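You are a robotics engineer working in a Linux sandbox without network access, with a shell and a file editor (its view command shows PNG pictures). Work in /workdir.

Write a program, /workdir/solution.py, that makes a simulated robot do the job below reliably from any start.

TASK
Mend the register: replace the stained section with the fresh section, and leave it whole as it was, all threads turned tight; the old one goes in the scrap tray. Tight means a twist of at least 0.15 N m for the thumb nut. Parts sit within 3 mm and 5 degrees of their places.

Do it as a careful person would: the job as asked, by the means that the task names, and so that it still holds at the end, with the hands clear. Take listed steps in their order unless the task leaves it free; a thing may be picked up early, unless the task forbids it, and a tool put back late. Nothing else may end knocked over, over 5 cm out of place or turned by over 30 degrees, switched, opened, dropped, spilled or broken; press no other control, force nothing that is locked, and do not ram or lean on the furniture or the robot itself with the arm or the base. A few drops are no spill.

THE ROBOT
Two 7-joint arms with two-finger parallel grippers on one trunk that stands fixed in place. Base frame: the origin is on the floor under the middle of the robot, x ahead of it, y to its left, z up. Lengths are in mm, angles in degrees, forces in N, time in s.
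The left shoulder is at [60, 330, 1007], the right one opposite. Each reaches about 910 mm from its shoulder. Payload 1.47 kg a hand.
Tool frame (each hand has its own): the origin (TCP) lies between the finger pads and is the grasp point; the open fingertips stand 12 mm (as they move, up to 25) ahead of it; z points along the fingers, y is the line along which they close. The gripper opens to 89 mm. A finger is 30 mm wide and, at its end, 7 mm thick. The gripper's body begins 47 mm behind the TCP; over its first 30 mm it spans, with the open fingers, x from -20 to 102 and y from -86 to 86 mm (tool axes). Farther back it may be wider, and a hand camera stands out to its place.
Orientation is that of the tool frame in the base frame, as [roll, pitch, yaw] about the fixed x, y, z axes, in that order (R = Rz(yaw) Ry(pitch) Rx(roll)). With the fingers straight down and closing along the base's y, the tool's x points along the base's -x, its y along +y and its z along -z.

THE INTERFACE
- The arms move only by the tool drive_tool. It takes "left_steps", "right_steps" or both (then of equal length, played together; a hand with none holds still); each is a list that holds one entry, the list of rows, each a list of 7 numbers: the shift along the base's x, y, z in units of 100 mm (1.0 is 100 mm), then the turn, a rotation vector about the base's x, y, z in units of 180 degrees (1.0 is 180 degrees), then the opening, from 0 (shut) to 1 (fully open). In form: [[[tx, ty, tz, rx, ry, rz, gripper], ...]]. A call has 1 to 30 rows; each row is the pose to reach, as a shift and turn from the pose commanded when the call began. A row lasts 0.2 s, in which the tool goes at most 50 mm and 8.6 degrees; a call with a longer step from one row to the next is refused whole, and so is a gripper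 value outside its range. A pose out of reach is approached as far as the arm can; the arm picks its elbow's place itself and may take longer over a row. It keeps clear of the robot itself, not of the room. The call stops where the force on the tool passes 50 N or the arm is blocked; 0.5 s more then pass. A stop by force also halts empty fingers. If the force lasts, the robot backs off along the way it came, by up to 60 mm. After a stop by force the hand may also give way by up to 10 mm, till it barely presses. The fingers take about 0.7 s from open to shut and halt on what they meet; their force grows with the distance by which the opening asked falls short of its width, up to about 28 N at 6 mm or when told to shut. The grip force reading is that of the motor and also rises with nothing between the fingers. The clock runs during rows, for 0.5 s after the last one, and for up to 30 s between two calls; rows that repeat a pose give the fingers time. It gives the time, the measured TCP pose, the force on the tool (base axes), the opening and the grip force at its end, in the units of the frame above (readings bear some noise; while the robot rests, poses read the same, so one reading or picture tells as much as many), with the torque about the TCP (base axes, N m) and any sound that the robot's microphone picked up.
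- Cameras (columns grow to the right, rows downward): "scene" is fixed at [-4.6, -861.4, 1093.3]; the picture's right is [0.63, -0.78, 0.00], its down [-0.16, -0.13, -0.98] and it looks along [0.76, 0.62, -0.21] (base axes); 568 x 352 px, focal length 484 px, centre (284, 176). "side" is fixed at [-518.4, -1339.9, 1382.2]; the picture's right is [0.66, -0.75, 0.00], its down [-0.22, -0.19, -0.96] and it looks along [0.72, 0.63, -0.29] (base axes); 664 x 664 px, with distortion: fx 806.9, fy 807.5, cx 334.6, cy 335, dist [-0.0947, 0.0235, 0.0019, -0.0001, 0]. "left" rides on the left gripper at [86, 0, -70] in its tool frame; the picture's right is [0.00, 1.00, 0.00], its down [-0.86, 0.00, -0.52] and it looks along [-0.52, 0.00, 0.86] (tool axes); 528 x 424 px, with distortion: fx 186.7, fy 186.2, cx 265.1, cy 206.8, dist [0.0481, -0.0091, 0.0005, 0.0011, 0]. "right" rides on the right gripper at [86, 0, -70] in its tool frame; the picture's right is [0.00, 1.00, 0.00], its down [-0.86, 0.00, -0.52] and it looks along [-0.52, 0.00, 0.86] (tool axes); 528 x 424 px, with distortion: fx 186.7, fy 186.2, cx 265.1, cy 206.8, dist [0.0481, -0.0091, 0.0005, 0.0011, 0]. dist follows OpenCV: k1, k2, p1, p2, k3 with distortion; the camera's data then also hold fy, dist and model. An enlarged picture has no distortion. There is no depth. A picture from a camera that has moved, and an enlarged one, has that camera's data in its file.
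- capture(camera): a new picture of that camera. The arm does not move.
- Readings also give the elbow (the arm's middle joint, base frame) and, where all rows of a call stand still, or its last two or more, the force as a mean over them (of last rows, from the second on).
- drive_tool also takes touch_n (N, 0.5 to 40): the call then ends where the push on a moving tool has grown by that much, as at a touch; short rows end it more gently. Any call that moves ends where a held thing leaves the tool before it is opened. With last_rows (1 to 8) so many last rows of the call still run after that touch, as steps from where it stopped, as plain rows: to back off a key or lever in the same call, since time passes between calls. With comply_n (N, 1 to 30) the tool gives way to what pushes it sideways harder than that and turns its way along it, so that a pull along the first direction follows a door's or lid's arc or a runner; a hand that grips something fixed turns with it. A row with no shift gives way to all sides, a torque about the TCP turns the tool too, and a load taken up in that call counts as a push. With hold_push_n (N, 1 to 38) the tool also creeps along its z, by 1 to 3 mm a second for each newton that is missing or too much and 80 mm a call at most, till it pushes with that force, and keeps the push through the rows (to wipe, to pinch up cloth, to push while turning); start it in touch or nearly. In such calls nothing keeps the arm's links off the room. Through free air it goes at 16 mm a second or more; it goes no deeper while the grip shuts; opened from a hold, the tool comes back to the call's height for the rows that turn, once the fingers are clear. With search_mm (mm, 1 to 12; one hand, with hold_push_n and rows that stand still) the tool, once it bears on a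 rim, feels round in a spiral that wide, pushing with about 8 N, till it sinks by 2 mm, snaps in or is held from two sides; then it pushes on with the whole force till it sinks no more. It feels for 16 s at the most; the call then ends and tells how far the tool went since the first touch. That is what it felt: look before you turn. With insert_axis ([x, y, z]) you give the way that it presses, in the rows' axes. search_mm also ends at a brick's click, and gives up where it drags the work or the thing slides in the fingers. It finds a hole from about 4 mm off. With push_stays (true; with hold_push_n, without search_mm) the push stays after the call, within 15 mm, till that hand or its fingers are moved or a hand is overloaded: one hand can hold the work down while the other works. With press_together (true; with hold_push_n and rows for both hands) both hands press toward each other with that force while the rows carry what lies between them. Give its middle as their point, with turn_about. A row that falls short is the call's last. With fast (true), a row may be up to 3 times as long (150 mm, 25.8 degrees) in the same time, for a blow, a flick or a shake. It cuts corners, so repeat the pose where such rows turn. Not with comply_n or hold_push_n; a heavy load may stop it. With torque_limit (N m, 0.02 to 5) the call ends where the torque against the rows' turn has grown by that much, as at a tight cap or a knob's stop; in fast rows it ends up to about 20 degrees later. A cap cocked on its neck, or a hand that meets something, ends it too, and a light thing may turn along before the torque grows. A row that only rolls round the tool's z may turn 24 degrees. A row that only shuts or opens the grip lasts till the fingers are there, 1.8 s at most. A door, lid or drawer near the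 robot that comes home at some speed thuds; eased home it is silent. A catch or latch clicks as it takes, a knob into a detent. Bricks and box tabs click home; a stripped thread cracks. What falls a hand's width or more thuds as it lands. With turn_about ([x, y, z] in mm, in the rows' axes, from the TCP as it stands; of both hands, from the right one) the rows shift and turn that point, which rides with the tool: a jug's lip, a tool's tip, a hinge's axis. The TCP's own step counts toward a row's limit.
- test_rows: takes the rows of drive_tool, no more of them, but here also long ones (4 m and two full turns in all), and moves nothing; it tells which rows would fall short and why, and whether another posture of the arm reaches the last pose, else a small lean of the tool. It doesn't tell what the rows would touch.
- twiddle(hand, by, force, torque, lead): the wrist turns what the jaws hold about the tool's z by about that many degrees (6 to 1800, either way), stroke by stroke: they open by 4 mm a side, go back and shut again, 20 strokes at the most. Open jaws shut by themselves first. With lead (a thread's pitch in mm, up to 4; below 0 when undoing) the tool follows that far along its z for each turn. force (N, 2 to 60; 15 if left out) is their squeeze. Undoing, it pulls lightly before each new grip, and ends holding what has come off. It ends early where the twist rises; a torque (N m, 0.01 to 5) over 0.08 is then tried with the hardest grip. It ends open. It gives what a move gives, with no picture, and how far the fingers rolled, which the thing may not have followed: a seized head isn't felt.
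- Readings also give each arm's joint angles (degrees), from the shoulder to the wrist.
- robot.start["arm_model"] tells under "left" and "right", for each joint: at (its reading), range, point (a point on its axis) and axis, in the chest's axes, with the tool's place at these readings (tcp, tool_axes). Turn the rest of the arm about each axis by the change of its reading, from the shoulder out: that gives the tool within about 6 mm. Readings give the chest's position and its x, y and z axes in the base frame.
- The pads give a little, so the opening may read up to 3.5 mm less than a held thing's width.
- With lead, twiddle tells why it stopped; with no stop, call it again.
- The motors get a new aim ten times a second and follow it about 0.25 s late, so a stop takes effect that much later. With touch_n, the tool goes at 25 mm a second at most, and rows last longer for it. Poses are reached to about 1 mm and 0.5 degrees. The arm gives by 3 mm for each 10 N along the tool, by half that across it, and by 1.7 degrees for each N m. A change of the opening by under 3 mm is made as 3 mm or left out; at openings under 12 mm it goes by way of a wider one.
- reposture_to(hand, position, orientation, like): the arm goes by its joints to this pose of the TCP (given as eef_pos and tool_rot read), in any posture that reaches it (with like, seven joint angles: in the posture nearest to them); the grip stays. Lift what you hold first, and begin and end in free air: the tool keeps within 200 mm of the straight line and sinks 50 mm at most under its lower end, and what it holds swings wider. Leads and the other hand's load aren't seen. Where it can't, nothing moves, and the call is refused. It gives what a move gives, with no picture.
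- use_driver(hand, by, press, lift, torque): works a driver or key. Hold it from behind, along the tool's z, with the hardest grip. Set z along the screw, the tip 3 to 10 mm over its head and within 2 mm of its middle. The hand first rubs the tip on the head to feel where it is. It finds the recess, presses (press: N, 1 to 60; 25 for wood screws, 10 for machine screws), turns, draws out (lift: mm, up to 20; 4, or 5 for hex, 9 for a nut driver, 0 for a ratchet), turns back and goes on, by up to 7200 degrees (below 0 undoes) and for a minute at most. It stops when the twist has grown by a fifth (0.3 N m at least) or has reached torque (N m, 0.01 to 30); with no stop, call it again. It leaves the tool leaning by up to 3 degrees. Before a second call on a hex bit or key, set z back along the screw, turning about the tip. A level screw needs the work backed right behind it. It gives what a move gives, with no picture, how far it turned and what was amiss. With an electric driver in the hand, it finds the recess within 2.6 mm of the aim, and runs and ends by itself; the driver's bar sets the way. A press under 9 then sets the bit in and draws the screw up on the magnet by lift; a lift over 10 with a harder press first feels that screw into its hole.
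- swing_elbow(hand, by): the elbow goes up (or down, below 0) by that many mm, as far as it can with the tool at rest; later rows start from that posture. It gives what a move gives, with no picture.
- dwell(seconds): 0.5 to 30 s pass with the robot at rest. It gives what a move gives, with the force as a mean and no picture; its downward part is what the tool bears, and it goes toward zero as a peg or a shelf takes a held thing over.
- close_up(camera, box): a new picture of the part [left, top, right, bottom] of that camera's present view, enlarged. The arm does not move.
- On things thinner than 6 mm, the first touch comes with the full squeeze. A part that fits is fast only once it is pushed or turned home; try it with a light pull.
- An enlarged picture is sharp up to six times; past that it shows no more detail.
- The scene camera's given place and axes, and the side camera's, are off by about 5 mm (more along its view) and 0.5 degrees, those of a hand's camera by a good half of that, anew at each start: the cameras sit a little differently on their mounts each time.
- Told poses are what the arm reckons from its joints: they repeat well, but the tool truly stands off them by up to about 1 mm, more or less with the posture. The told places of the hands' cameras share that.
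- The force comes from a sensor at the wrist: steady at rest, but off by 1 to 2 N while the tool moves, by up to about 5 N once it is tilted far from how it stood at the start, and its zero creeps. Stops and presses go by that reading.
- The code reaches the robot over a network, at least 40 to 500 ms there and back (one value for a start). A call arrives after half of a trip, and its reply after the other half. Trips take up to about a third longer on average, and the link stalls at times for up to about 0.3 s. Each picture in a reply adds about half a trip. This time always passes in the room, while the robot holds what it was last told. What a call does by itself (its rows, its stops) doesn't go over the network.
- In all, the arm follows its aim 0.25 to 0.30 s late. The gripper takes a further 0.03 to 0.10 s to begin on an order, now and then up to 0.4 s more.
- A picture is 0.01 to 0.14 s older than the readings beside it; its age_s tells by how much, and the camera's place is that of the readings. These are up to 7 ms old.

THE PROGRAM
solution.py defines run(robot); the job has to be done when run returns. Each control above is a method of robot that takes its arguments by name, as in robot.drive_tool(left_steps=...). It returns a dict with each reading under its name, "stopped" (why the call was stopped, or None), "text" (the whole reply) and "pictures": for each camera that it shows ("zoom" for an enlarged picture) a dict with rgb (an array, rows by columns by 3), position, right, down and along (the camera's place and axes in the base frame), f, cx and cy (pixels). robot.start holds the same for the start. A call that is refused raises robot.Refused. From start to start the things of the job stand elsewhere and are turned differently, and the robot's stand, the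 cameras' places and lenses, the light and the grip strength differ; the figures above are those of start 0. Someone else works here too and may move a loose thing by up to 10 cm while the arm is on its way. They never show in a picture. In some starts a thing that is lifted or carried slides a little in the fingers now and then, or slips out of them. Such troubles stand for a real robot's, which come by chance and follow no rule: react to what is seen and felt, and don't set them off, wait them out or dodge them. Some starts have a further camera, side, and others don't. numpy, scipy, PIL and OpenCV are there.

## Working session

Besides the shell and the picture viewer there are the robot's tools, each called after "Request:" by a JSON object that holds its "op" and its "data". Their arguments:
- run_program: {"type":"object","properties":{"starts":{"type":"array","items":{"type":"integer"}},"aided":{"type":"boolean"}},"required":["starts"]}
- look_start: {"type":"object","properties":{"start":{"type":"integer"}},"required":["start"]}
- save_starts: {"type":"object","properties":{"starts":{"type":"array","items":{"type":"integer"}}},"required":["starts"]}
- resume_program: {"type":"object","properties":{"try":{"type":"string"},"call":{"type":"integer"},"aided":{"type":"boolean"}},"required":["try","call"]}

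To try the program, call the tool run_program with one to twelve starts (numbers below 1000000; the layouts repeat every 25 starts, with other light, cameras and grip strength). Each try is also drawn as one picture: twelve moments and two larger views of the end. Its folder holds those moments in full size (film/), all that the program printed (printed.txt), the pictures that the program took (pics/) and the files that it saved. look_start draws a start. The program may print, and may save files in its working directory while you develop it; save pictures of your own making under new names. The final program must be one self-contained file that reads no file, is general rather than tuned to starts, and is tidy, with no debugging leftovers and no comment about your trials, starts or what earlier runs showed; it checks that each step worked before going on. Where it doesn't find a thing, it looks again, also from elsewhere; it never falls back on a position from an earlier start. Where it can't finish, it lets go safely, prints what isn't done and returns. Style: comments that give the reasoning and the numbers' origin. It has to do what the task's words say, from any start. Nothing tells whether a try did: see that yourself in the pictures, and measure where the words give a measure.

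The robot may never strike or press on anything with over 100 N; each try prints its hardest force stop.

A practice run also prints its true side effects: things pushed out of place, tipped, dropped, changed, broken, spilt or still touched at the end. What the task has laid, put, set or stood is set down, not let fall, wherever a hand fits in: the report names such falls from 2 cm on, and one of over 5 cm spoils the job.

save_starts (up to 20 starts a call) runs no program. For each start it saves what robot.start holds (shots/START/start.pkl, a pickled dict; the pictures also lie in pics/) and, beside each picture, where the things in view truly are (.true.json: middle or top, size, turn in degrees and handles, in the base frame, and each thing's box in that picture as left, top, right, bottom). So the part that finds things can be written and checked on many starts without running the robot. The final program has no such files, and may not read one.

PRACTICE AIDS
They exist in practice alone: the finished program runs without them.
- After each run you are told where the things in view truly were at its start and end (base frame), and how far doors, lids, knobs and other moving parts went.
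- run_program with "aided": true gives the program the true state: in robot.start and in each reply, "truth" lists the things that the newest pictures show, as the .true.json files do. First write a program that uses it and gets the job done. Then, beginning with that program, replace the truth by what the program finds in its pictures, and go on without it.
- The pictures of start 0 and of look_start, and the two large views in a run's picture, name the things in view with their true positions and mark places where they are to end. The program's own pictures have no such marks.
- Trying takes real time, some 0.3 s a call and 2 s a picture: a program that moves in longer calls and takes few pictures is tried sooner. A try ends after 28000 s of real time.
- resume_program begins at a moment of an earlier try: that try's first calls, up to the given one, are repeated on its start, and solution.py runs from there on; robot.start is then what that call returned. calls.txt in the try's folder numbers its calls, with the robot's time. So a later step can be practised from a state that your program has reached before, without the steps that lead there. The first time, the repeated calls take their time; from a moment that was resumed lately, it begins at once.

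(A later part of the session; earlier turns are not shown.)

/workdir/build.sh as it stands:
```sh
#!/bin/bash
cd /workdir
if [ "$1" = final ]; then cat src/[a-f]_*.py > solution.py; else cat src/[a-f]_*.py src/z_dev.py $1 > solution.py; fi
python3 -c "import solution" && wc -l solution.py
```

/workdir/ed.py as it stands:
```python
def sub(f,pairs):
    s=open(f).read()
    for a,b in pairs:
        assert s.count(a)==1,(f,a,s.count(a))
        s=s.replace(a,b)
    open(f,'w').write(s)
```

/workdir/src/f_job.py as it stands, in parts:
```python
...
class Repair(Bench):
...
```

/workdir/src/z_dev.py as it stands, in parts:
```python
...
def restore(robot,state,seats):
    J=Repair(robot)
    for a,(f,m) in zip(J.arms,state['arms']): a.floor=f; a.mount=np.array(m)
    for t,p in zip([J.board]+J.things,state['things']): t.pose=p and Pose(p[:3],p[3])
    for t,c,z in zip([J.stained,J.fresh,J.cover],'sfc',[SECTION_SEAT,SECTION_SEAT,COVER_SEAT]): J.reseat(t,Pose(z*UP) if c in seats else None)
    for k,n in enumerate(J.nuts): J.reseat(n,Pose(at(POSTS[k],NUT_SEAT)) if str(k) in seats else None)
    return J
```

```bash
cd /workdir && cat src/f_job.py src/z_dev.py; cat /tmp/x_ins.py
```

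```text
# --------------------------------------------------------------------------- the job

STROKE = 270.0      # fits the wrist's range, and as a multiple of 30 leaves the nut's flats facing the pads
SEATED = 0.08       # twist that tells a seated nut from a running one: four times the sensor's noise
TIGHT = 0.28        # the 0.15 asked for, with room for the sensor's error under load
HOLD_DOWN = 12.0    # left alone, the register turns with the nut from 0.15 on; this push is over four times its weight


class Repair(Bench):
    def __init__(self, robot):
        super().__init__(robot)
        self.home = None    # where the register stood before it was moved

    def post(self, index, z):
        return self.register.pose(at(POSTS[index], z))

    # ---- laying out

    def workable(self):
        """Both hands reach the register's middle upright, and one of them each post."""
        pose = self.register.pose
        return (all(arm.span(pose.p) < EASY_SPAN + 30 for arm in self.arms)
                and all(self.nearest_arm(p).span(p) < EASY_SPAN + 25 for p in pose(POSTS))
                and self.inside(pose(POSTS)).min() > 15 and pose.close_to(pose.level(self.board.pose.p[2]), 3, 3))

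    def draw_up_register(self):
        """Set the register crosswise between the arms, unless it stands well already."""
        register = self.register
        if register.lost:
            self.search(register)
        if self.workable():
            return
        self.approach(register, lambda: self.overhead(self.nearest_arm(register.pose.p), register))
        self.home = self.home or register.pose
        crosswise = register.pose.yaw + wrap(90 - register.pose.yaw, 180)
        wishes = register, at((600, 0), 0), crosswise + np.array([0, -15, 15]), self.arms
        goal, merit = self.free_place(*wishes)
        best, best_merit = self.free_place(*wishes, but=self.fresh)
        if merit < best_merit - 20:         # the fresh section lies on the only good place
            goal = self.reserved[register] = best
            self.park(self.pick(self.fresh)[0])
        self.fetch(register, [goal], lean=30)
        self.shift_to(register, [goal])

    def place_for_cover(self):
        pose = self.register.pose
        yaws = pose.yaw + np.array(sorted(range(-75, 91, 15), key=abs))
        places = [self.free_place(self.cover, pose.p, yaws, [arm]) for arm in self.arms]
        return max(places, key=lambda found: found[1])[0]

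    def lay_out(self):
        """Get the fresh section to hand, and keep the nuts from taking the room that the cover needs."""
        self.fetch(self.fresh, [self.register.pose])
        self.reserved[self.cover] = self.place_for_cover()

    def put_back(self):
        """Return the register to where it stood, or just beside that if the tray has come too near."""
        register = self.register
        if register.lost:
            self.search(register)
        if self.home:
            shifts = box_corners(*[range(-30, 31, 5)] * 2, [0])
            space = room(register, self.home.p + shifts, self.home.yaw, self.lying(register))
            goal = self.home.shifted(shifts[np.argmax(np.minimum(space, 5) - 0.1 * np.linalg.norm(shifts, axis=1))])
            if not register.pose.close_to(goal, 15, 10):
                self.fetch(register, [goal], lean=30)
                self.shift_to(register, [goal])

    # ---- turning the nuts

    def stroke_start(self, arm, direction):
        """The yaw near one end of the wrist's range at which the pads meet flats of the nut, as they do now."""
        yaw = arm.mid_yaw(arm.hand.p) - direction * STROKE / 2
        return yaw + wrap(arm.aim[3] - yaw, 30)

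    def regrip(self, arm, nut, axis, direction):
        """Open, roll the wrist back for a stroke in this direction about the axis, and shut on the nut again."""
        height = arm.floor + nut.seat.p[2] + nut.grip_height + tip_length(nut.size[1])
        goal = np.r_[at(axis, height), self.stroke_start(arm, direction), 0, 0]
        stances = [arm.aim, *arm.route(goal, 5), goal]
        arm.play(stances, [nut.size[1] + 9] * (len(stances) - 1) + [0])
        self.check_shut(arm, nut)

    def turn_nut(self, arm, nut, by, step=22.5, sink=0.0, **options):
        """Roll the wrist with the nut, following the thread sink mm too low; tells whether a limit ended it."""
        rows, start = int(np.ceil(abs(by) / step)), arm.aim - [0, 0, sink, 0, 0, 0]
        screw = np.array([0, 0, THREAD_PITCH / 360, 1, 0, 0])
        stopped = arm.play([start + screw * by * (k + 1) / rows for k in range(rows)], **options)
        nut.seat.p[2] = np.clip(nut.seat.p[2] + screw[2] * (arm.aim[3] - start[3]), NUT_SEAT, NUT_FREE)
        return stopped

    def wrench_nut(self, arm, nut, by, step, **options):
        """Turn a seated nut while pushing the register down on the board, so that it does not turn along."""
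        arm.press(HOLD_DOWN)
        stopped = self.turn_nut(arm, nut, by, step, **options)
        arm.relax()
        return stopped

    def feel_nut(self, nut):
        """Feel how high the nut sits on its post, if it is there."""
        arm, _ = self.approach(nut, lambda: self.overhead(self.nearest_arm(nut.pose.p), nut))
        top = arm.feel_height(at(nut.pose.p, arm.floor + NUT_SEAT + nut.size[2]), 9)
        nut.lost = top is None
        self.reseat(nut, None if nut.lost else nut.seat.level(top - arm.floor - nut.size[2]))

    # ---- taking apart

    def take_nut_off(self, nut):
        if nut.seat:
            self.draw_up_register()
            self.unscrew(nut)
        elif nut.lost:
            self.search(nut)
        if nut.pose.p[2] > self.board.pose.p[2] + 3:    # it has fallen onto something
            self.park(self.pick(nut)[0])

    def unscrew(self, nut):
        arm, _ = self.reach_for(nut)
        tare = arm.weigh()
        self.regrip(arm, nut, nut.pose.p, 1)
        self.wrench_nut(arm, nut, STROKE, 15)
        axis = arm.hand.p                   # the push drags the register a little
        for _ in range(16):
            self.regrip(arm, nut, axis, 1)
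            self.turn_nut(arm, nut, STROKE)
            if nut.seat.p[2] >= NUT_FREE:
                # A free nut weighs 0.35 N; one that still holds lifts the register's end with over 1.6 N.
                arm.shift(3 * UP)
                if arm.weigh() - tare < 1.1:
                    nut.pose = Pose(arm.hand((tip_length(arm.gap) + nut.grip_height) * UP), arm.aim[3])
                    self.lift(arm, nut)
                    return self.park(arm)
                arm.shift(-3 * UP)
        raise Mishap("a thumb nut does not come off")

    def take_cover_off(self):
        cover = self.cover
        self.draw_up_register()
        if cover.lost:
            self.search(cover)
        if cover.seat or room(cover, cover.pose.p, cover.pose.yaw, self.lying(cover)) < 5:
            place = self.place_for_cover()
            self.shift_to(cover, [place, place.turned(180)])

    def scrapped(self):
        corners = self.tray.pose.inv()(self.stained.corners())
        return np.all(np.abs(corners) < self.tray.size * [0.5, 0.5, 1])

    def scrap_stained(self):
        stained, tray = self.stained, self.tray
        if stained.lost:
            self.search(stained)
        self.approach(tray, lambda: self.overhead(self.nearest_arm(tray.pose.p), tray))
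        goals = [tray.pose.turned(turn).shifted(TRAY_FLOOR * UP) for turn in (0, 180)]
        if stained.seat:
            stained.pose = self.register.pose * stained.seat
        if not self.scrapped():
            self.fetch(stained, goals, lean=30)
            arm, goal = self.pick(stained, goals)
            if not tray.pose.close_to(goals[0], 12, 6):
                raise Mishap("the scrap tray has been moved")
            self.set_down(arm, goal)
            self.look(arm, tray)
        if not self.scrapped():
            raise Mishap("the stained section is not in the scrap tray")

    # ---- putting together

    def measure_posts(self, arm, indices):
        """Refine the register's pose by its posts, on which the layers lie with 0.8 mm of play."""
        posts = [self.posts[k] for k in indices]
        views = arm.details([self.post(k, (self.posts[k].z + POST_TOP) / 2) for k in indices])
        pose, share = fit(views, posts, self.register.pose, 0, SNUG if len(posts) > 1 else np.r_[SNUG[:5], 0.01])
        if share >= FOUND:
            self.register.pose = pose
        return share

    def sight_posts(self, arm, seat, aside, indices):
        """Hold the load beside its seat, so that the camera sees past it, and measure the posts."""
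        register = self.register
        for _ in range(3):
            before = register.pose
            hand = before * Pose([0, aside[1], 0]) * seat * arm.grip.inv() * Pose([-aside[0], 0, 0])
            self.carry(arm, hand * arm.grip)
            register.lost = not self.look(arm, register)
            if register.lost or not self.workable():
                break
            if register.pose.close_to(before, 10, 10):
                return self.measure_posts(arm, indices)
        raise Mishap("the register is not where it stood")

    def slip_over_posts(self, arm, goal):
        """Lower the held part over the posts to its goal. Where it bears on a tip, it feels round in widening circles."""
        part = arm.held
        self.carry(arm, goal)
        self.check_grip(arm)
        if part not in self.nuts:
            pose = arm.hand * arm.grip
            pose, share = fit(arm.details(pose(POSTS + part.size[2] * UP)), part.shape[-2:], pose, 0, SNUG)
            if share >= FOUND:
                arm.grip = arm.hand.inv() * pose
        pose = goal * arm.grip.inv()
        on_tips = pose.p[2] + arm.floor + POST_TOP - goal.p[2]
        arm.settle(Pose(at(pose.p, on_tips + 4), R=pose.R))
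        centre = arm.stance(pose)
        arm.lower(pose.p[2] - 3)
        for radius in 1.2, 2.0, 2.8:
            if arm.hand.p[2] < on_tips - 2.5:
                break
            ring = [np.r_[at(centre, arm.aim[2]) + radius * heading(angle), centre[3:]] for angle in range(0, 400, 40)]
            arm.play(ring, hold_push_n=4)
        if on_tips - 2.5 > arm.hand.p[2] > pose.p[2] + 1.5:
            arm.lower(pose.p[2] - 3)
        if arm.hand.p[2] > min(on_tips - 2, pose.p[2] + 4):
            raise Mishap(f"the {part.name} does not go over the posts")

    def put_plate_on(self, plate, height):
        self.draw_up_register()
        seat = Pose(height * UP)
        self.fetch(plate, [self.register.pose * seat])
        arm, _ = self.pick(plate, [self.register.pose * seat])
        self.sight_posts(arm, seat, (50, 60), (0, 1))
        self.slip_over_posts(arm, self.register.pose * seat)
        self.let_go(arm)
        self.reseat(plate, seat)
        if not self.look(arm, self.register) or self.measure_posts(arm, (0, 1)) < 0.35:
            self.reseat(plate, None)
            plate.lost = True
            raise Mishap(f"the posts do not show through the {plate.name}")

    def start_nut(self, nut):
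        """Set the nut on the plain end of its post and give it its first turn."""
        index = self.nuts.index(nut)
        place = at(POSTS[index], NUT_FREE)
        goals = [self.register.pose * Pose(place, turn) for turn in (0, 120, 240)]
        self.fetch(nut, goals)
        arm, _ = self.pick(nut, goals)
        # With the pads in line with the register, the camera sees all of it past the fingers.
        yaw = arm.mid_yaw(self.post(index, 0))
        yaw += wrap(self.register.pose.yaw + 90 - yaw, 180)
        seat = Pose(place, (upright(place, yaw) * arm.grip).yaw - self.register.pose.yaw)
        self.sight_posts(arm, seat, (60, 0), [index])
        seat = seat.turned(np.clip(self.stroke_start(arm, -1) - arm.aim[3], 0, STROKE))
        self.slip_over_posts(arm, self.register.pose * seat)
        arm.held = None
        self.reseat(nut, seat)
        self.turn_nut(arm, nut, -STROKE, sink=1.5)
        return arm

    def put_nut_on(self, nut):
        self.draw_up_register()
        if nut.seat:
            self.feel_nut(nut)
        arm = self.reach_for(nut)[0] if nut.seat else self.start_nut(nut)
        axis, snug = self.register.pose(nut.seat.p), False
        for _ in range(18):     # twice the strokes that the thread is long
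            self.regrip(arm, nut, axis, -1)
            if snug and self.wrench_nut(arm, nut, -STROKE / 2, 4.5, torque_limit=TIGHT):
                break
            snug = not snug and self.turn_nut(arm, nut, -STROKE, sink=1.0, torque_limit=SEATED)
        else:
            raise Mishap("a thumb nut does not come tight")
        self.clear_hands()
        self.feel_nut(nut)
        if nut.lost or nut.seat.p[2] > NUT_SEAT + 2:
            self.take_nut_off(nut)
            raise Mishap("a thumb nut was not down on the cover")

    def steps(self):
        return [("look over the bench", self.survey),
                ("bring the register within reach", self.draw_up_register),
                *((f"calibrate the {arm.name} camera", self.calibrate, arm) for arm in self.arms),
                ("bring the fresh section within reach", self.lay_out),
                ("take the first nut off", self.take_nut_off, self.nuts[0]),
                ("take the second nut off", self.take_nut_off, self.nuts[1]),
                ("take the cover off", self.take_cover_off),
                ("put the stained section in the scrap tray", self.scrap_stained),
                ("put the fresh section in", self.put_plate_on, self.fresh, SECTION_SEAT),
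                ("put the cover on", self.put_plate_on, self.cover, COVER_SEAT),
                ("screw the first nut tight", self.put_nut_on, self.nuts[0]),
                ("screw the second nut tight", self.put_nut_on, self.nuts[1]),
                ("put the register back", self.put_back)]


def run(robot):
    job = Repair(robot)
    steps = job.steps()
    try:
        while steps:
            job.persist(*steps[0][1:])
            steps.pop(0)
        print("The register is mended.")
    except Stuck as reason:
        print(f"Giving up, because {reason}. Not done: {'; '.join(step[0] for step in steps)}.")
    job.withdraw()


# ===== development logging =====
import sys,time,traceback,pickle
np.set_printoptions(precision=2,suppress=True,linewidth=200)
_LOG=[None]; _T=[0.0]; _N=[0]; _TRUTH={}; _VIEWS=[]; _FITS=[]
def log(*a):
    if _LOG[0] is None: _LOG[0]=open('log.txt','w')
    print(f'[{_N[0]} {_T[0]:.0f}]',*a,file=_LOG[0],flush=True)
def _who(k=2,n=4):
    f=sys._getframe(k); out=[]
    while f and len(out)<n:
        nm=f.f_code.co_name
        if nm in('persist','_persist'): break
        if not nm.startswith(('_','<')) and nm not in('play','move','shift'): out.append(nm)
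        f=f.f_back
    return '<'.join(out)
Pose.__repr__=lambda s:f'({s.p[0]:.1f} {s.p[1]:.1f} {s.p[2]:.1f} y{s.yaw:.1f}'+(f' t{s.tilt:.1f})' if s.tilt>.05 else ')')
class _Robot:
    def __init__(s,r): s.r=r; s.start=r.start; s.Refused=r.Refused
    def __getattr__(s,n):
        def _call(**k):
            _N[0]+=1
            o=getattr(s.r,n)(**k); _T[0]=o.get('t',_T[0])
            if n=='drive_tool':
                a='left' if 'left_steps' in k else 'right'
                ex=[l for l in o['text'].split('\n') if not l.startswith(('t:','left_','right_','chest','left joints','right joints','stopped'))]
                log(' ',a[0],_who(n=3),len(k[a+'_steps'][0]),{x:y for x,y in k.items() if 'steps' not in x} or '',o[a+'_eef_pos'],o[a+'_tool_rot'],'F',o[a+'_ft_force'],'T',o[a+'_ft_torque'],'g',o[a+'_finger_gap'],'J7',o[a+'_joint angles'][6],(o['stopped'] or '')[:60],ex or '')
            elif o.get('truth'):
                for t in o['truth']:
                    key=t['name']; c=t.get('centre',t.get('top'))
                    val=(tuple(c),t.get('yaw'),t.get('tilt'))
                    if 'centre' not in t or key not in('register back board','register front board','thumb nut','stained section','fresh section','scrap tray'): continue
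                    if val not in _TRUTH.setdefault(key,[])[-(3 if 'nut' in key else 1):]:
                        _TRUTH[key].append(val); log('      TRUTH',key,*val)
            return o
        return _call
_view=Arm.view
def _v(s,*a,**k):
    v=_view(s,*a,**k); v.n=_N[0]; open('views.txt','a').write(f'{v.n} ')
    v.meta=dict(n=v.n,arm=s.name,mount=s.mount.copy(),hand=(s.hand.p,s.hand.R.as_quat()),gap=s.gap,load=s.held.corners(s.hand*s.grip,margin=2) if s.held and k.get('mask_load',True) else None)
    return v
Arm.view=_v
_fit=fit; _spot=spot; _D=[0]
def fit(views,shape,pose,reach=0.0,give=FLAT,mount=None):
    r=_fit(views,shape,pose,reach,give,mount)
    if not _D[0]:
        log('    fit',_who(),[v.n for v in views],pose,'->',r[0],f'q={r[1]:.2f}',mount if mount is not None else '')
        _FITS.append(dict(who=_who(),views=[v.meta for v in views],shape=[(type(o).__name__,o.__dict__) for o in shape],pose=(pose.p,pose.R.as_quat()),out=(r[0].p,r[0].R.as_quat()),reach=reach,give=give,q=r[1]))
    return r
def spot(views,shape,centres,radius,give=FLAT,*a):
    _D[0]+=1; t=time.process_time()
    try: r=_spot(views,shape,centres,radius,give,*a)
    finally: _D[0]-=1
    log('    spot',_who(),[v.n for v in views],r[0],f'q={r[1]:.2f}',f'{time.process_time()-t:.1f}s')
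    _FITS.append(dict(who='spot<'+_who(),views=[v.meta for v in views],shape=[(type(o).__name__,o.__dict__) for o in shape],centres=np.array(centres),radius=radius,out=r[0] and (r[0].p,r[0].R.as_quat()),give=give,q=r[1]))
    return r
_p=Bench.persist
def _persist(s,step,*a):
    log('STEP',step.__name__,*[getattr(x,'name',x) for x in a])
    r=_p(s,step,*a)
    log('STATE',repr(dict(arms=[(float(x.floor),np.round(x.mount,3).tolist()) for x in s.arms],things=[t.pose and np.round([*t.pose.p,t.pose.yaw],2).tolist() for t in [s.board]+s.things])))
    return r
Bench.persist=_persist
_mi=Mishap.__init__
def _m(s,*a): _mi(s,*a); log('MISHAP',*a)
Mishap.__init__=_m
_run=run
def run(robot):
    t=time.time()
    try: _run(_Robot(robot))
    except Exception: log(traceback.format_exc()); print(traceback.format_exc()[-700:])
    pickle.dump(_FITS,open('fits.pkl','wb'))
    print('sim',_T[0],'calls',_N[0],'real',round(time.time()-t))

def restore(robot,state,seats):
    J=Repair(robot)
    for a,(f,m) in zip(J.arms,state['arms']): a.floor=f; a.mount=np.array(m)
    for t,p in zip([J.board]+J.things,state['things']): t.pose=p and Pose(p[:3],p[3])
    for t,c,z in zip([J.stained,J.fresh,J.cover],'sfc',[SECTION_SEAT,SECTION_SEAT,COVER_SEAT]): J.reseat(t,Pose(z*UP) if c in seats else None)
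    for k,n in enumerate(J.nuts): J.reseat(n,Pose(at(POSTS[k],NUT_SEAT)) if str(k) in seats else None)
    return J

def _run(robot):
    J=restore(robot,{'arms': [(746.85, [3.545, -2.225, -0.983, -0.304, 0.132, 0.072]), (746.65, [-0.286, -0.694, 3.923, -0.264, -0.28, -0.083])], 'things': [[718.07, -211.69, 746.75, 81.73], [630.55, 0.58, 746.85, -88.25], [734.74, -441.35, 746.85, 171.73], [712.14, -156.13, 746.85, 55.58], [634.68, -301.41, 746.85, 166.33], [734.48, -441.04, 750.85, 171.3], [709.05, 77.84, 746.65, -62.22], [642.8, -139.55, 746.85, -32.0]]},'')
    arm=J.use(J.arms[0]); from PIL import Image
    cam=robot.start['pictures'].get('scene') or robot.r.capture(camera='scene')['pictures']['scene']
    p=np.array([420,-480,1030.]); d=p-cam['position']; yaw=np.degrees(np.arctan2(d[1],d[0]))
    for k,g in enumerate((67,36)):
        arm.travel(upright(p,yaw),g)
        u=cam['cx']+cam['f']*(d@cam['right'])/(d@cam['along']); v=cam['cy']+cam['f']*(d@cam['down'])/(d@cam['along'])
        z=robot.r.close_up(camera='scene',box=[int(u-90),int(v-85),int(u+90),int(v+30)])['pictures']['zoom']
        V=View(z,np.zeros(6),arm.hand,arm.gap); Y,Z=np.meshgrid(np.arange(-100,100,.333),np.arange(-80,35,.333))
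        px=V.project(arm.hand(np.stack([0*Y,Y,Z],-1))).astype(np.float32); im=cv2.remap(np.asarray(z['rgb']),px,None,cv2.INTER_LINEAR)
        im[::30,::3]=255; im[::3,::30]=255; Image.fromarray(im).save(f'grip{k}.png')
    reg=J.register; seat=Pose(SECTION_SEAT*UP)
    def sight():
        J.approach(reg,lambda:J.overhead(arm,reg)); J.measure_posts(arm,(0,1))
    sight(); a,_=J.pick(J.fresh,[reg.pose*seat]); assert a is arm
    goal=reg.pose*seat; J.carry(arm,goal); rng=np.random.default_rng(1)
    for k in range(21):
        J.check_grip(arm); pose=goal*arm.grip.inv(); base=pose.p[2]-SECTION_SEAT; H=lambda:round(arm.hand.p[2]-base,1)
        e=[.5,.8,1.6][k//7]*heading(rng.uniform(0,360)); ey=rng.choice([-1,1])*[.2,.4,.6][k//7]
        off=Pose(pose.p+e,R=Rot.from_euler('z',ey,degrees=True)*pose.R)
        arm.settle(Pose(at(off.p,base+67),R=off.R)); c=arm.stance(off); t0=_T[0]
        arm.lower(pose.p[2]-3); out=[H()]; miss=np.r_[(arm.hand.p-pose.p)[:2],wrap(arm.hand.yaw-pose.yaw)]
        for j in range(4):
            if H()<38: break
            if k%3==0: arm.play([arm.aim]*3,hold_push_n=6,search_mm=3)
            elif k%3==1: arm.play([np.r_[at(c,arm.aim[2])+(1+.6*j)*heading(a),c[3]+.8*np.sin(np.radians(2.5*a)),c[4:]] for a in range(0,720,60)]+[np.r_[c[:2],arm.aim[2],c[3:]]],hold_push_n=4)
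            else:
                z=arm.aim[2]-1.5
                arm.play([np.r_[at(c,z)+(1.2+.6*j)*heading(a),c[3]+.8*np.sin(np.radians(2.5*a)),c[4:]] for a in range(0,720,60)]+[np.r_[c[:2],z,c[3:]]]); out.append(H()); arm.lower(pose.p[2]-3)
            out.append(H())
        fin=np.r_[(arm.hand.p-pose.p)[:2],wrap(arm.hand.yaw-pose.yaw)]
        log('X',['search','push','pos'][k%3],miss,[float(o) for o in out],fin,f'{_T[0]-t0:.0f}s')
        if H()<38: goal=(arm.hand*arm.grip).level(goal.p[2])
        arm.shift((base+70-arm.aim[2])*UP,step=6)
    J.park(arm)
```

```bash
cd /workdir && python3 - <<'E'
from ed import sub
sub('src/z_dev.py',[("def restore(robot,state,seats):\n    J=Repair(robot)","def restore(robot,state,seats):\n    robot.start.setdefault('pictures',{})\n    for c in ('left','right'):\n        robot.start['pictures'][c]=robot.capture(camera=c)['pictures'][c]; open('views.txt','a').write(f'{_N[0]} ')\n    J=Repair(robot)")])
E
./build.sh /tmp/x_ins.py; cat tv.py; cat lg ev
```

```text
1512 solution.py
import json,glob,time,pickle,sys,os
from PIL import Image
exec(''.join(open(f).read() for f in sorted(glob.glob('/workdir/src/[a-f]_*.py'))))
np.set_printoptions(precision=2,suppress=True,linewidth=160)
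Pose.__repr__=lambda s:f'({s.p[0]:.1f} {s.p[1]:.1f} {s.p[2]:.1f} y{s.yaw:.1f}'+(f' t{s.tilt:.1f})' if s.tilt>.05 else ')')
P=lambda t:Pose(t[0],R=Rot.from_quat(t[1]))
def picfile(run,n):
    ns=sorted({m['n'] for f in fits(run) for m in f['views']})
    if os.path.exists(f'runs/{run}/views.txt'): ns=[int(x) for x in open(f'runs/{run}/views.txt').read().split()]
    fs=sorted(f for f in glob.glob(f'runs/{run}/pics/*.png') if '/000_' not in f)
    assert len(ns)==len(fs),(len(ns),len(fs))
    return fs[ns.index(n)]
def load(run,m):
    f=picfile(run,m['n'])
    p=json.load(open(f.replace('.png','.json'))); p['rgb']=np.array(Image.open(f).convert('RGB'))
    v=View(p,m['mount'],P(m['hand']),m['gap']); v.rgb=p['rgb']; v.n=m['n']; v.hand=P(m['hand'])
    if m['load'] is not None: v.hide(m['load'])
    return v
def shape_of(f):
    out=[]
    for c,d in f['shape']:
        o=object.__new__(globals()[c]); o.__dict__.update(d); out.append(o)
    return out
def fits(run): return pickle.load(open(f'runs/{run}/fits.pkl','rb'))
def draw(v,shape,pose,k=1,text='',gamma=.8):
    rgb=255*(v.rgb/255.)**gamma
    im=cv2.resize((rgb*(0.75+0.25*v.free[...,None])+np.array([0,0,50])*(1-v.free[...,None])).clip(0,255).astype(np.uint8),None,fx=k,fy=k,interpolation=cv2.INTER_CUBIC if k>=1 else cv2.INTER_AREA)
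    for o in shape if pose else ():
        for m,h,c,w in o.pieces(pose.inv()(v.camera.p)):
            a,b=v.project(pose(np.array([m-h*.6,m+h*.6])))
            if max(abs(a).max(),abs(b).max())<3000: cv2.line(im,tuple((((a+.5)*k-.5)*16).astype(int).tolist()),tuple((((b+.5)*k-.5)*16).astype(int).tolist()),(255,0,255),1,cv2.LINE_AA,4)
    cv2.putText(im,f'{v.n} {text}',(3,14),0,.5,(0,255,255),1,cv2.LINE_AA)
    return im
def sheet(ims,cols,f='view/m.png'):
    h=max(i.shape[0] for i in ims); w=max(i.shape[1] for i in ims)
    W=np.zeros((h*((len(ims)+cols-1)//cols),w*cols,3),np.uint8)
    for k,i in enumerate(ims): W[k//cols*h:k//cols*h+i.shape[0],k%cols*w:k%cols*w+i.shape[1]]=i
    Image.fromarray(W).save(f)
if __name__=='__main__':
    ims=[]; n=sum('start' not in a for a in sys.argv[1:]); k=1 if n<=6 else .75
    for a in sys.argv[1:]:
        if 'start' in a: run=a; F=fits(run); continue
        a=min((m['n'] for f in F for m in f['views']),key=lambda n:abs(n-int(a)-.1))
        fs=[(f,m) for f in F for m in f['views'] if m['n']==int(a)]
        f,m=max(fs[::-1],key=lambda x:x[0]['q']); ims.append(draw(load(run,m),shape_of(f),f['out'] and P(f['out']),k,f"{f['who'][:16]} q={f['q']:.2f}"))
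    sheet(ims,3 if k==1 else 4)
#!/bin/bash
# lg run from to [all]
awk -v a=$2 -v b=$3 '{n=substr($1,2)+0} n>=a&&n<=b' /workdir/runs/$1/log.txt | grep -v "STATE\|miniature\|leaflet\|brass knob\|TRUTH scrap tray.*None" | if [ -z "$4" ]; then grep -v "^\[[0-9 ]*\]   [lr] "; else cat; fi | sed 's/  */ /g; s/, / /g; s/\.0\([ )]\)/\1/g; s/approach<reach_for/ar/; s/slip_over_posts/sop/; s/<put_plate_on//; s/<put_nut_on//; s/stopped in row \([0-9]*\) ([a-z ]*): the/STOP\1/; s/ J7 [-0-9.]*//; s/'touch_n': /t/; s/'hold_push_n': /push/' | cut -c1-${W:-200}
#!/bin/bash
# ev run : steps and mishaps
for r in "$@"; do echo -n "$r: "; grep -h "STEP\|MISHAP" /workdir/runs/$r/log.txt | sed 's/^\[\([0-9]*\) [0-9]*\] STEP \([a-z_]*\).*/\1:\2/; s/^\[\([0-9]*\) [0-9]*\] MISHAP \(.\{0,48\}\).*/\1:!\2/; s/the //g' | tr '\n' ' '; echo; done
```

Request:
{"op": "resume_program", "data": {"try": "011_start0", "call": 223, "aided": true}}

```text
start 0: the program ran to its end; ended at 685 s after 147 calls; force stops 0; side effects: none; picture: runs/014_start0/film.png
truly, at the start (base frame, mm): register back board middle [698.0, -174.0, 778.0], turned -47.0 degrees; blue section middle [699.0, -174.0, 759.0], turned -47.0 degrees; pink section middle [699.0, -174.0, 768.0], turned -47.0 degrees; yellow section middle [699.0, -174.0, 777.0], turned -47.0 degrees; fresh section middle [803.0, 20.0, 751.0], turned 85.0 degrees; register front board middle [698.0, -174.0, 794.0], turned -47.0 degrees; thumb nut middle [672.0, -123.0, 804.0], turned -47.0 degrees; thumb nut middle [748.0, -203.0, 804.0], turned -47.0 degrees; stained section middle [699.0, -174.0, 786.0], turned -47.0 degrees; scrap tray top [735.0, -441.0, 751.0], turned -98.0 degrees
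truly, at the end (base frame, mm): register back board middle [623.0, -2.0, 778.0], turned -88.0 degrees; blue section middle [624.0, -1.0, 759.0], turned -88.0 degrees; pink section middle [625.0, -2.0, 768.0], turned -88.0 degrees; yellow section middle [625.0, -2.0, 777.0], turned -88.0 degrees; fresh section middle [715.0, -166.0, 751.0], turned -118.0 degrees; register front board middle [635.0, -301.0, 751.0], turned 166.0 degrees; thumb nut middle [709.0, 79.0, 752.0], turned -170.0 degrees; thumb nut middle [643.0, -139.0, 752.0], turned 176.0 degrees; stained section middle [734.0, -441.0, 755.0], turned 171.0 degrees; scrap tray top [735.0, -441.0, 751.0], turned -98.0 degrees; short work board middle [719.0, -206.0, 742.0], turned -98.0 degrees; scrap tray middle [735.0, -441.0, 759.0], turned -98.0 degrees; laundry basket middle [1059.0, -90.0, 793.0], turned -97.0 degrees; blue t-shirt middle [1064.0, -82.0, 780.0], its own corners (two of the hem, then the upper outer ends) [[984.0, -80.0, 747.0], [1056.0, -77.0, 747.0], [1100.0, -185.0, 747.0], [1019.0, 0.0, 747.0]], the middle of its top edge [1148.0, -116.0, 754.0], 20% lying open; yellow miniature book middle [859.0, -76.0, 485.0], turned -97.0 degrees; brass knob middle [825.0, -273.0, 465.0], turned -7.0 degrees
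sim 684.3 calls 144 real 510
```

```bash
cd /workdir && grep " X \|MISHAP\|Trace" runs/014_start0/log.txt; W=260 ./lg 014_start0 30 50 all; python3 -c "
from PIL import Image
a=[Image.open(f'runs/014_start0/grip{k}.png') for k in (0,1)]
w=Image.new('RGB',(a[0].width*2,a[0].height)); w.paste(a[0],(0,0)); w.paste(a[1],(a[0].width,0)); w.save('view/m.png')"
```

```text
[24 450] X search [-0.03 -0.79  0.23] [34.9] [-0.03 -0.79  0.23] 3s
[30 462] X push [0.16 0.83 0.11] [49.9, 44.8, 35.0] [0.46 0.03 0.21] 9s
[34 469] X pos [0.19 0.61 0.01] [36.7] [0.19 0.61 0.01] 3s
[38 475] X search [-0.54 -0.55 -0.45] [35.5] [-0.54 -0.55 -0.45] 3s
[43 484] X push [ 0.48 -0.58 -0.06] [36.3] [ 0.48 -0.58 -0.06] 3s
[49 494] X pos [-0.51  0.37 -0.47] [50.7, 48.5, 35.9] [-0.51 -0.33  0.03] 7s
[54 504] X search [ 0.33  0.16 -0.04] [50.2, 35.2] [-0.87 -0.74  0.06] 6s
[58 511] X push [-0.09 -0.25  0.52] [34.8] [-0.09 -0.25  0.52] 3s
[62 517] X pos [-0.31  0.31 -0.49] [35.1] [-0.31  0.31 -0.49] 3s
[67 529] X search [-0.95  0.67  0.5 ] [61.6, 35.1] [ 0.65 -1.63  0.5 ] 8s
[71 535] X push [-0.75  0.49  0.56] [35.9] [-0.75  0.49  0.56] 3s
[75 541] X pos [ 0.13 -0.19 -0.54] [35.4] [ 0.13 -0.19 -0.54] 3s
[81 552] X search [0.29 0.75 0.45] [61.7, 35.1] [-0.31  0.65  0.35] 7s
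[87 564] X push [-0.01 -0.34 -0.54] [60.3, 43.7, 35.4] [ 0.49 -0.44 -0.14] 8s
[91 570] X pos [-0.8   2.01 -0.46] [35.9] [-0.8   2.01 -0.46] 3s
[96 584] X search [ 1.7   0.32 -0.5 ] [62.0, 35.5] [-1.9   3.92 -0.5 ] 10s
[103 598] X push [ 1.57 -0.38 -0.44] [61.8, 60.7, 48.0, 34.9] [ 1.57 -0.28 -0.84] 12s
[110 610] X pos [-1.67 -0.33  0.83] [49.0, 48.6, 34.5] [-1.97 -0.63  0.43] 7s
[115 634] X search [0.68 1.34 0.53] [49.7, 34.8] [-0.52 -0.86  1.13] 21s
[125 655] X push [ 0.47 -0.   -1.  ] [62.3, 61.8, 62.2, 62.1, 57.5] [ 1.77 -0.6  -0.6 ] 15s
[133 670] X pos [-1.47  0.23 -0.66] [62.0, 60.0, 50.2, 49.0, 35.4] [-2.07 -0.67 -0.76] 12s
[30 462] r run 13 {'hold_push_n': 4} [631.5 -1 806.4] [179.8 -0.3 92.4] F [-1 0.4 3.4] T [-0.08 0.05 -0.02] g 54.8 
[30 462] X push [0.16 0.83 0.11] [49.9 44.8 35.0] [0.46 0.03 0.21] 9s
[31 465] r run 7 [631.3 -0.9 839.9] [179.7 -0.3 92.4] F [-0.2 1 -0.6] T [-0.13 0 0.0] g 54.8 
[32 465] TRUTH register back board (631 0 778) -88 0
[32 465] TRUTH fresh section (631 0 820) -88 0
[32 465] fit check_grip<run [32] (630.5 -0.7 815.4 y-87.6 t0.2) -> (630.8 -0.2 816.2 y-87.6 t0.4) q=1.00 
[32 465] fit check_grip<run [32] (630.8 -0.2 816.2 y-87.6 t0.4) -> (630.8 -0.3 816.2 y-87.6 t0.4) q=1.00 
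[33 466] r settle<run 1 [631.8 -1.4 837.3] [179.6 -1 92.4] F [-0.1 1 -0.6] T [-0.15 -0.03 -0.01] g 54.8 
[34 469] r lower<run 9 {'touch_n': 3.0} [631.4 -1 807.3] [179.6 -0.8 92.4] F [-0.5 0.4 0.8] T [-0.17 -0.03 0.01] g 54.8 STOP9 force on the tool changed 
[34 469] X pos [0.19 0.61 0.01] [36.7] [0.19 0.61 0.01] 3s
[35 471] r run 6 [631.2 -1.1 840.4] [179.6 -1 92.4] F [-0.1 0.2 -0.8] T [-0.02 0 0.0] g 54.8 
[36 471] TRUTH fresh section (631 0 820) -88 1
[36 471] fit check_grip<run [36] (630.7 -0.2 816.7 y-87.6 t0.4) -> (630.8 -0.2 816.4 y-87.6 t0.4) q=1.00 
[36 471] fit check_grip<run [36] (630.8 -0.2 816.4 y-87.6 t0.4) -> (630.8 -0.2 816.4 y-87.6 t0.4) q=1.00 
[37 472] r settle<run 1 [631.1 -0.9 838.1] [180 -0.6 91.9] F [-0.4 0.3 -0.5] T [-0.04 -0.04 0.0] g 54.8 
[38 475] r lower<run 9 {'touch_n': 3.0} [630.9 -1.4 806.4] [179.9 -0.5 91.9] F [-0.2 0.2 0.7] T [-0.17 -0.06 0.01] g 54.8 STOP9 force on the tool changed 
[38 475] X search [-0.54 -0.55 -0.45] [35.5] [-0.54 -0.55 -0.45] 3s
[39 478] r run 6 [631 -0.8 841.7] [180 -0.7 91.9] F [0.1 0.8 -0.9] T [-0.12 0.03 0.0] g 54.8 
[40 478] TRUTH fresh section (631 -1 822) -88 0
[40 478] fit check_grip<run [40] (630.4 -0.1 817.7 y-88.1 t0.2) -> (630.5 -0.5 818.5 y-88.1 t0.1) q=1.00 
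[40 478] fit check_grip<run [40] (630.5 -0.5 818.5 y-88.1 t0.1) -> (630.5 -0.5 818.5 y-88.1 t0.1) q=1.00 
[41 479] r settle<run 1 [631.2 -0.8 838.2] [180 -0.7 91.9] F [0.2 0.5 -0.5] T [-0.08 0.04 0.0] g 54.8 
[42 481] r settle<run 1 [631.2 -0.8 836.9] [180 -0.7 91.9] F [0 0.4 -0.6] T [-0.05 0.01 0.0] g 54.8 
[43 484] r lower<run 9 {'touch_n': 3.0} [631.3 -1.6 806.4] [180 -0.4 91.9] F [0.1 0.7 1.2] T [-0.2 0 0.01] g 54.8 STOP9 force on the tool changed 
[43 484] X push [ 0.48 -0.58 -0.06] [36.3] [ 0.48 -0.58 -0.06] 3s
[44 486] r run 6 [631 -1.5 840.5] [180 -0.7 91.9] F [-0.3 0.3 -0.5] T [-0.05 -0.03 0.0] g 54.8 
[45 486] TRUTH register back board (631 -1 778) -88 0
[45 486] TRUTH fresh section (631 -1 820) -88 0
[45 486] fit check_grip<run [45] (630.5 -1.2 817.3 y-88.1 t0.1) -> (630.4 -0.8 816.4 y-88.1 t0.1) q=1.00 
[45 486] fit check_grip<run [45] (630.4 -0.8 816.4 y-88.1 t0.1) -> (630.4 -0.9 816.3 y-88.1 t0.2) q=1.00 
[46 487] r settle<run 1 [630.2 -2.3 838.2] [179.6 -1 91.4] F [-0.4 0.2 -0.8] T [-0.02 -0.05 0.0] g 54.8 
[47 489] r lower<run 9 {'touch_n': 3.0} [630.8 -1.7 821.7] [179.6 -0.9 91.4] F [0 0.8 0.5] T [-0.16 -0.02 0.01] g 54.8 STOP6 force on the tool changed 
[48 492] r run 13 [630.7 -2.4 819.5] [179.7 -1 91.9] F [-0.5 0.3 -0.9] T [-0.04 -0.06 0.0] g 54.8 
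[49 494] r lower<run 5 {'touch_n': 3.0} [630.8 -2.4 806.9] [179.7 -0.8 91.9] F [0 0.3 0.5] T [-0.21 0.03 0.02] g 54.8 STOP5 force on the tool changed 
[49 494] X pos [-0.51 0.37 -0.47] [50.7 48.5 35.9] [-0.51 -0.33 0.03] 7s
[50 496] r run 6 [630.5 -2.7 841.4] [179.7 -1 91.9] F [0 0.3 -1.0] T [-0.04 0.02 0.0] g 54.8 
```

View /workdir/view/m.png

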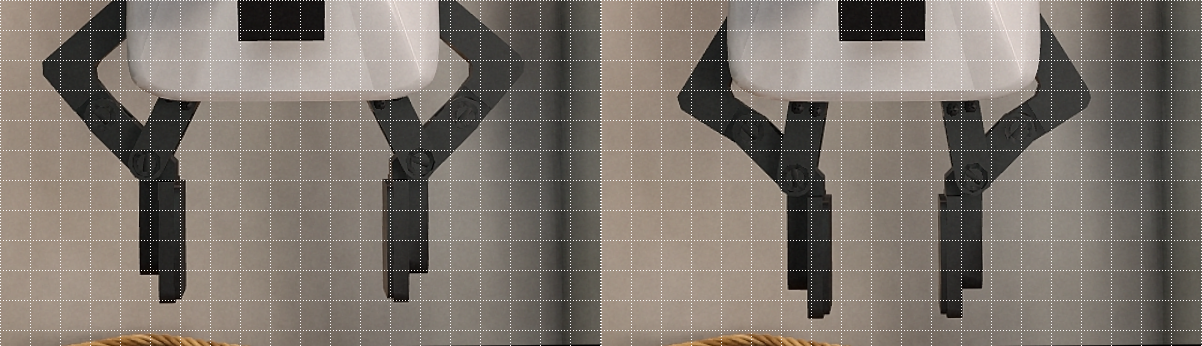

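```bash
cd /workdir && ./ev 011_start0 011_start9 011_start2 011_start5 011_start16 011_start21; for r in 0 9 2 5 16 21; do awk '/STEP scrap_st/{f=1;next} /STEP/{f=0} f' runs/011_start$r/log.txt | grep "fit look<approach<reach_for\|fit look<set_down\|spot.*search" | sed 's/  */ /g' | awk -v r=$r '{print r,$1,$4,$NF,$(NF-1)}' | cut -c1-70 | uniq -w8 | tr '\n' ';'; echo; done
```

```text
011_start0: 0:survey 14:draw_up_register 34:calibrate 45:calibrate 57:lay_out 86:take_nut_off 128:take_nut_off 173:take_cover_off 195:scrap_stained 223:put_plate_on 250:!fresh section does not go over posts 292:put_plate_on 321:!cover does not go over posts 362:put_nut_on 402:!thumb nut is not between fingers 436:!thumb nut is not between fingers 460:!thumb nut is not between fingers 497:!thumb nut is not between fingers 516:!thumb nut is not between fingers 536:!thumb nut is not between fingers 
011_start9: 0:survey 14:draw_up_register 36:calibrate 47:calibrate 60:lay_out 75:!fresh section slipped out of fingers 83:take_nut_off 130:take_nut_off 172:take_cover_off 190:scrap_stained 204:!stained section slipped out of fingers 241:!stained section is not to be seen 275:!stained section is not to be seen 309:!stained section is not to be seen 343:!stained section is not to be seen 377:!stained section is not to be seen 
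011_start2: 0:survey 15:draw_up_register 36:calibrate 48:calibrate 61:lay_out 86:take_nut_off 129:take_nut_off 175:take_cover_off 195:scrap_stained 218:!stained section is not in scrap tray 246:!fingers met something on their way to st 250:put_plate_on 283:put_plate_on 301:!register is not where it stood 336:!register is not where it stood 367:!register is not where it stood 405:!register is not where it stood 437:!register is not where it stood 475:!register is not where it stood 
011_start5: 0:survey 15:draw_up_register 15:calibrate 28:calibrate 40:lay_out 79:take_nut_off 124:take_nut_off 168:take_cover_off 183:scrap_stained 205:put_plate_on 237:put_plate_on 264:!cover does not go over posts 266:!cover slipped out of fingers 281:!left hand does not get to its place 294:!fingers met something on their way to co 303:!left arm was stopped: stopped in row 1 (left 313:!left hand does not get to its place 
011_start16: 0:survey 16:draw_up_register 64:calibrate 76:calibrate 88:lay_out 88:take_nut_off 132:take_nut_off 179:take_cover_off 196:scrap_stained 222:put_plate_on 236:!fresh section slipped out of fingers 262:!fresh section slipped out of fingers 298:put_plate_on 326:!cover does not go over posts 365:!cover does not go over posts 388:!cover slipped out of fingers 423:!cover is not to be seen 455:!cover is not to be seen 487:!cover is not to be seen 
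011_start21: 0:survey 12:!scrap tray is not to be seen 24:!scrap tray is not to be seen 36:!scrap tray is not to be seen 48:!scrap tray is not to be seen 60:!scrap tray is not to be seen 74:draw_up_register 94:calibrate 106:calibrate 119:lay_out 139:take_nut_off 183:take_nut_off 227:take_cover_off 239:!cover slipped out of fingers 247:scrap_stained 273:put_plate_on 308:put_plate_on 339:put_nut_on 346:!thumb nut is not between fingers 403:put_nut_on 452:put_back 
0 [201 look<approach<reach_for<pick q=0.69 y-88.3);0 [222 look<set_down<scrap_stained q=0.78 y171.3);
9 [196 look<approach<reach_for<pick q=0.72 y-88.0);9 [213 spot_near<search<scrap_stained 1.4s q=0.48;9 [220 spot_near<search<scrap_stained 1.8s q=0.37;9 [227 spot_near<search<scrap_stained 1.7s q=0.37;9 [234 spot_near<search<scrap_stained 1.9s q=0.36;9 [241 spot_near<search<scrap_stained 1.5s q=0.48;9 [247 spot_near<search<scrap_stained 1.9s q=0.46;9 [254 spot_near<search<scrap_stained 1.7s q=0.34;9 [261 spot_near<search<scrap_stained 1.6s q=0.43;9 [268 spot_near<search<scrap_stained 2.0s q=0.37;9 [275 spot_near<search<scrap_stained 1.9s q=0.53;9 [281 spot_near<search<scrap_stained 1.7s q=0.50;9 [288 spot_near<search<scrap_stained 2.0s q=0.38;9 [295 spot_near<search<scrap_stained 1.2s q=0.37;9 [302 spot_near<search<scrap_stained 2.0s q=0.33;9 [309 spot_near<search<scrap_stained 1.8s q=0.50;9 [315 spot_near<search<scrap_stained 1.8s q=0.46;9 [322 spot_near<search<scrap_stained 1.7s q=0.35;9 [329 spot_near<search<scrap_stained 1.4s q=0.43;9 [336 spot_near<search<scrap_stained 2.0s q=0.35;9 [343 spot_near<search<scrap_stained 1.3s q=0.47;9 [349 spot_near<search<scrap_stained 1.4s q=0.45;9 [356 spot_near<search<scrap_stained 1.7s q=0.39;9 [363 spot_near<search<scrap_stained 1.5s q=0.40;9 [370 spot_near<search<scrap_stained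 1.6s q=0.35;9 [377 spot_near<search<scrap_stained 1.7s q=0.47;
2 [201 look<approach<reach_for<pick q=0.62 y-88.7);2 [216 look<set_down<scrap_stained q=0.68 y107.1);2 [224 look<approach<reach_for<pick q=0.57 y-72.9);2 [231 spot_near<search<approach<reach_for 1.4s q=0.45;2 [237 spot_near<search<approach<reach_for 1.6s q=0.55;2 [241 look<approach<reach_for<pick q=0.86 t1.0);
5 [189 look<approach<reach_for<pick q=0.69 y-114.1);5 [204 look<set_down<scrap_stained q=0.76 y29.5);
16 [202 look<approach<reach_for<pick q=0.79 y-87.4);16 [221 look<set_down<scrap_stained q=0.78 y175.5);
21 [254 look<approach<reach_for<pick q=0.68 y-87.3);21 [272 look<set_down<scrap_stained q=0.85 y123.1);
```

```bash
cd /workdir && python3 tv.py 011_start0 201 222 011_start9 196 209 211 213 011_start2 201 216 011_start16 202 395 397 011_start21 254
```

```text
(no output)
```

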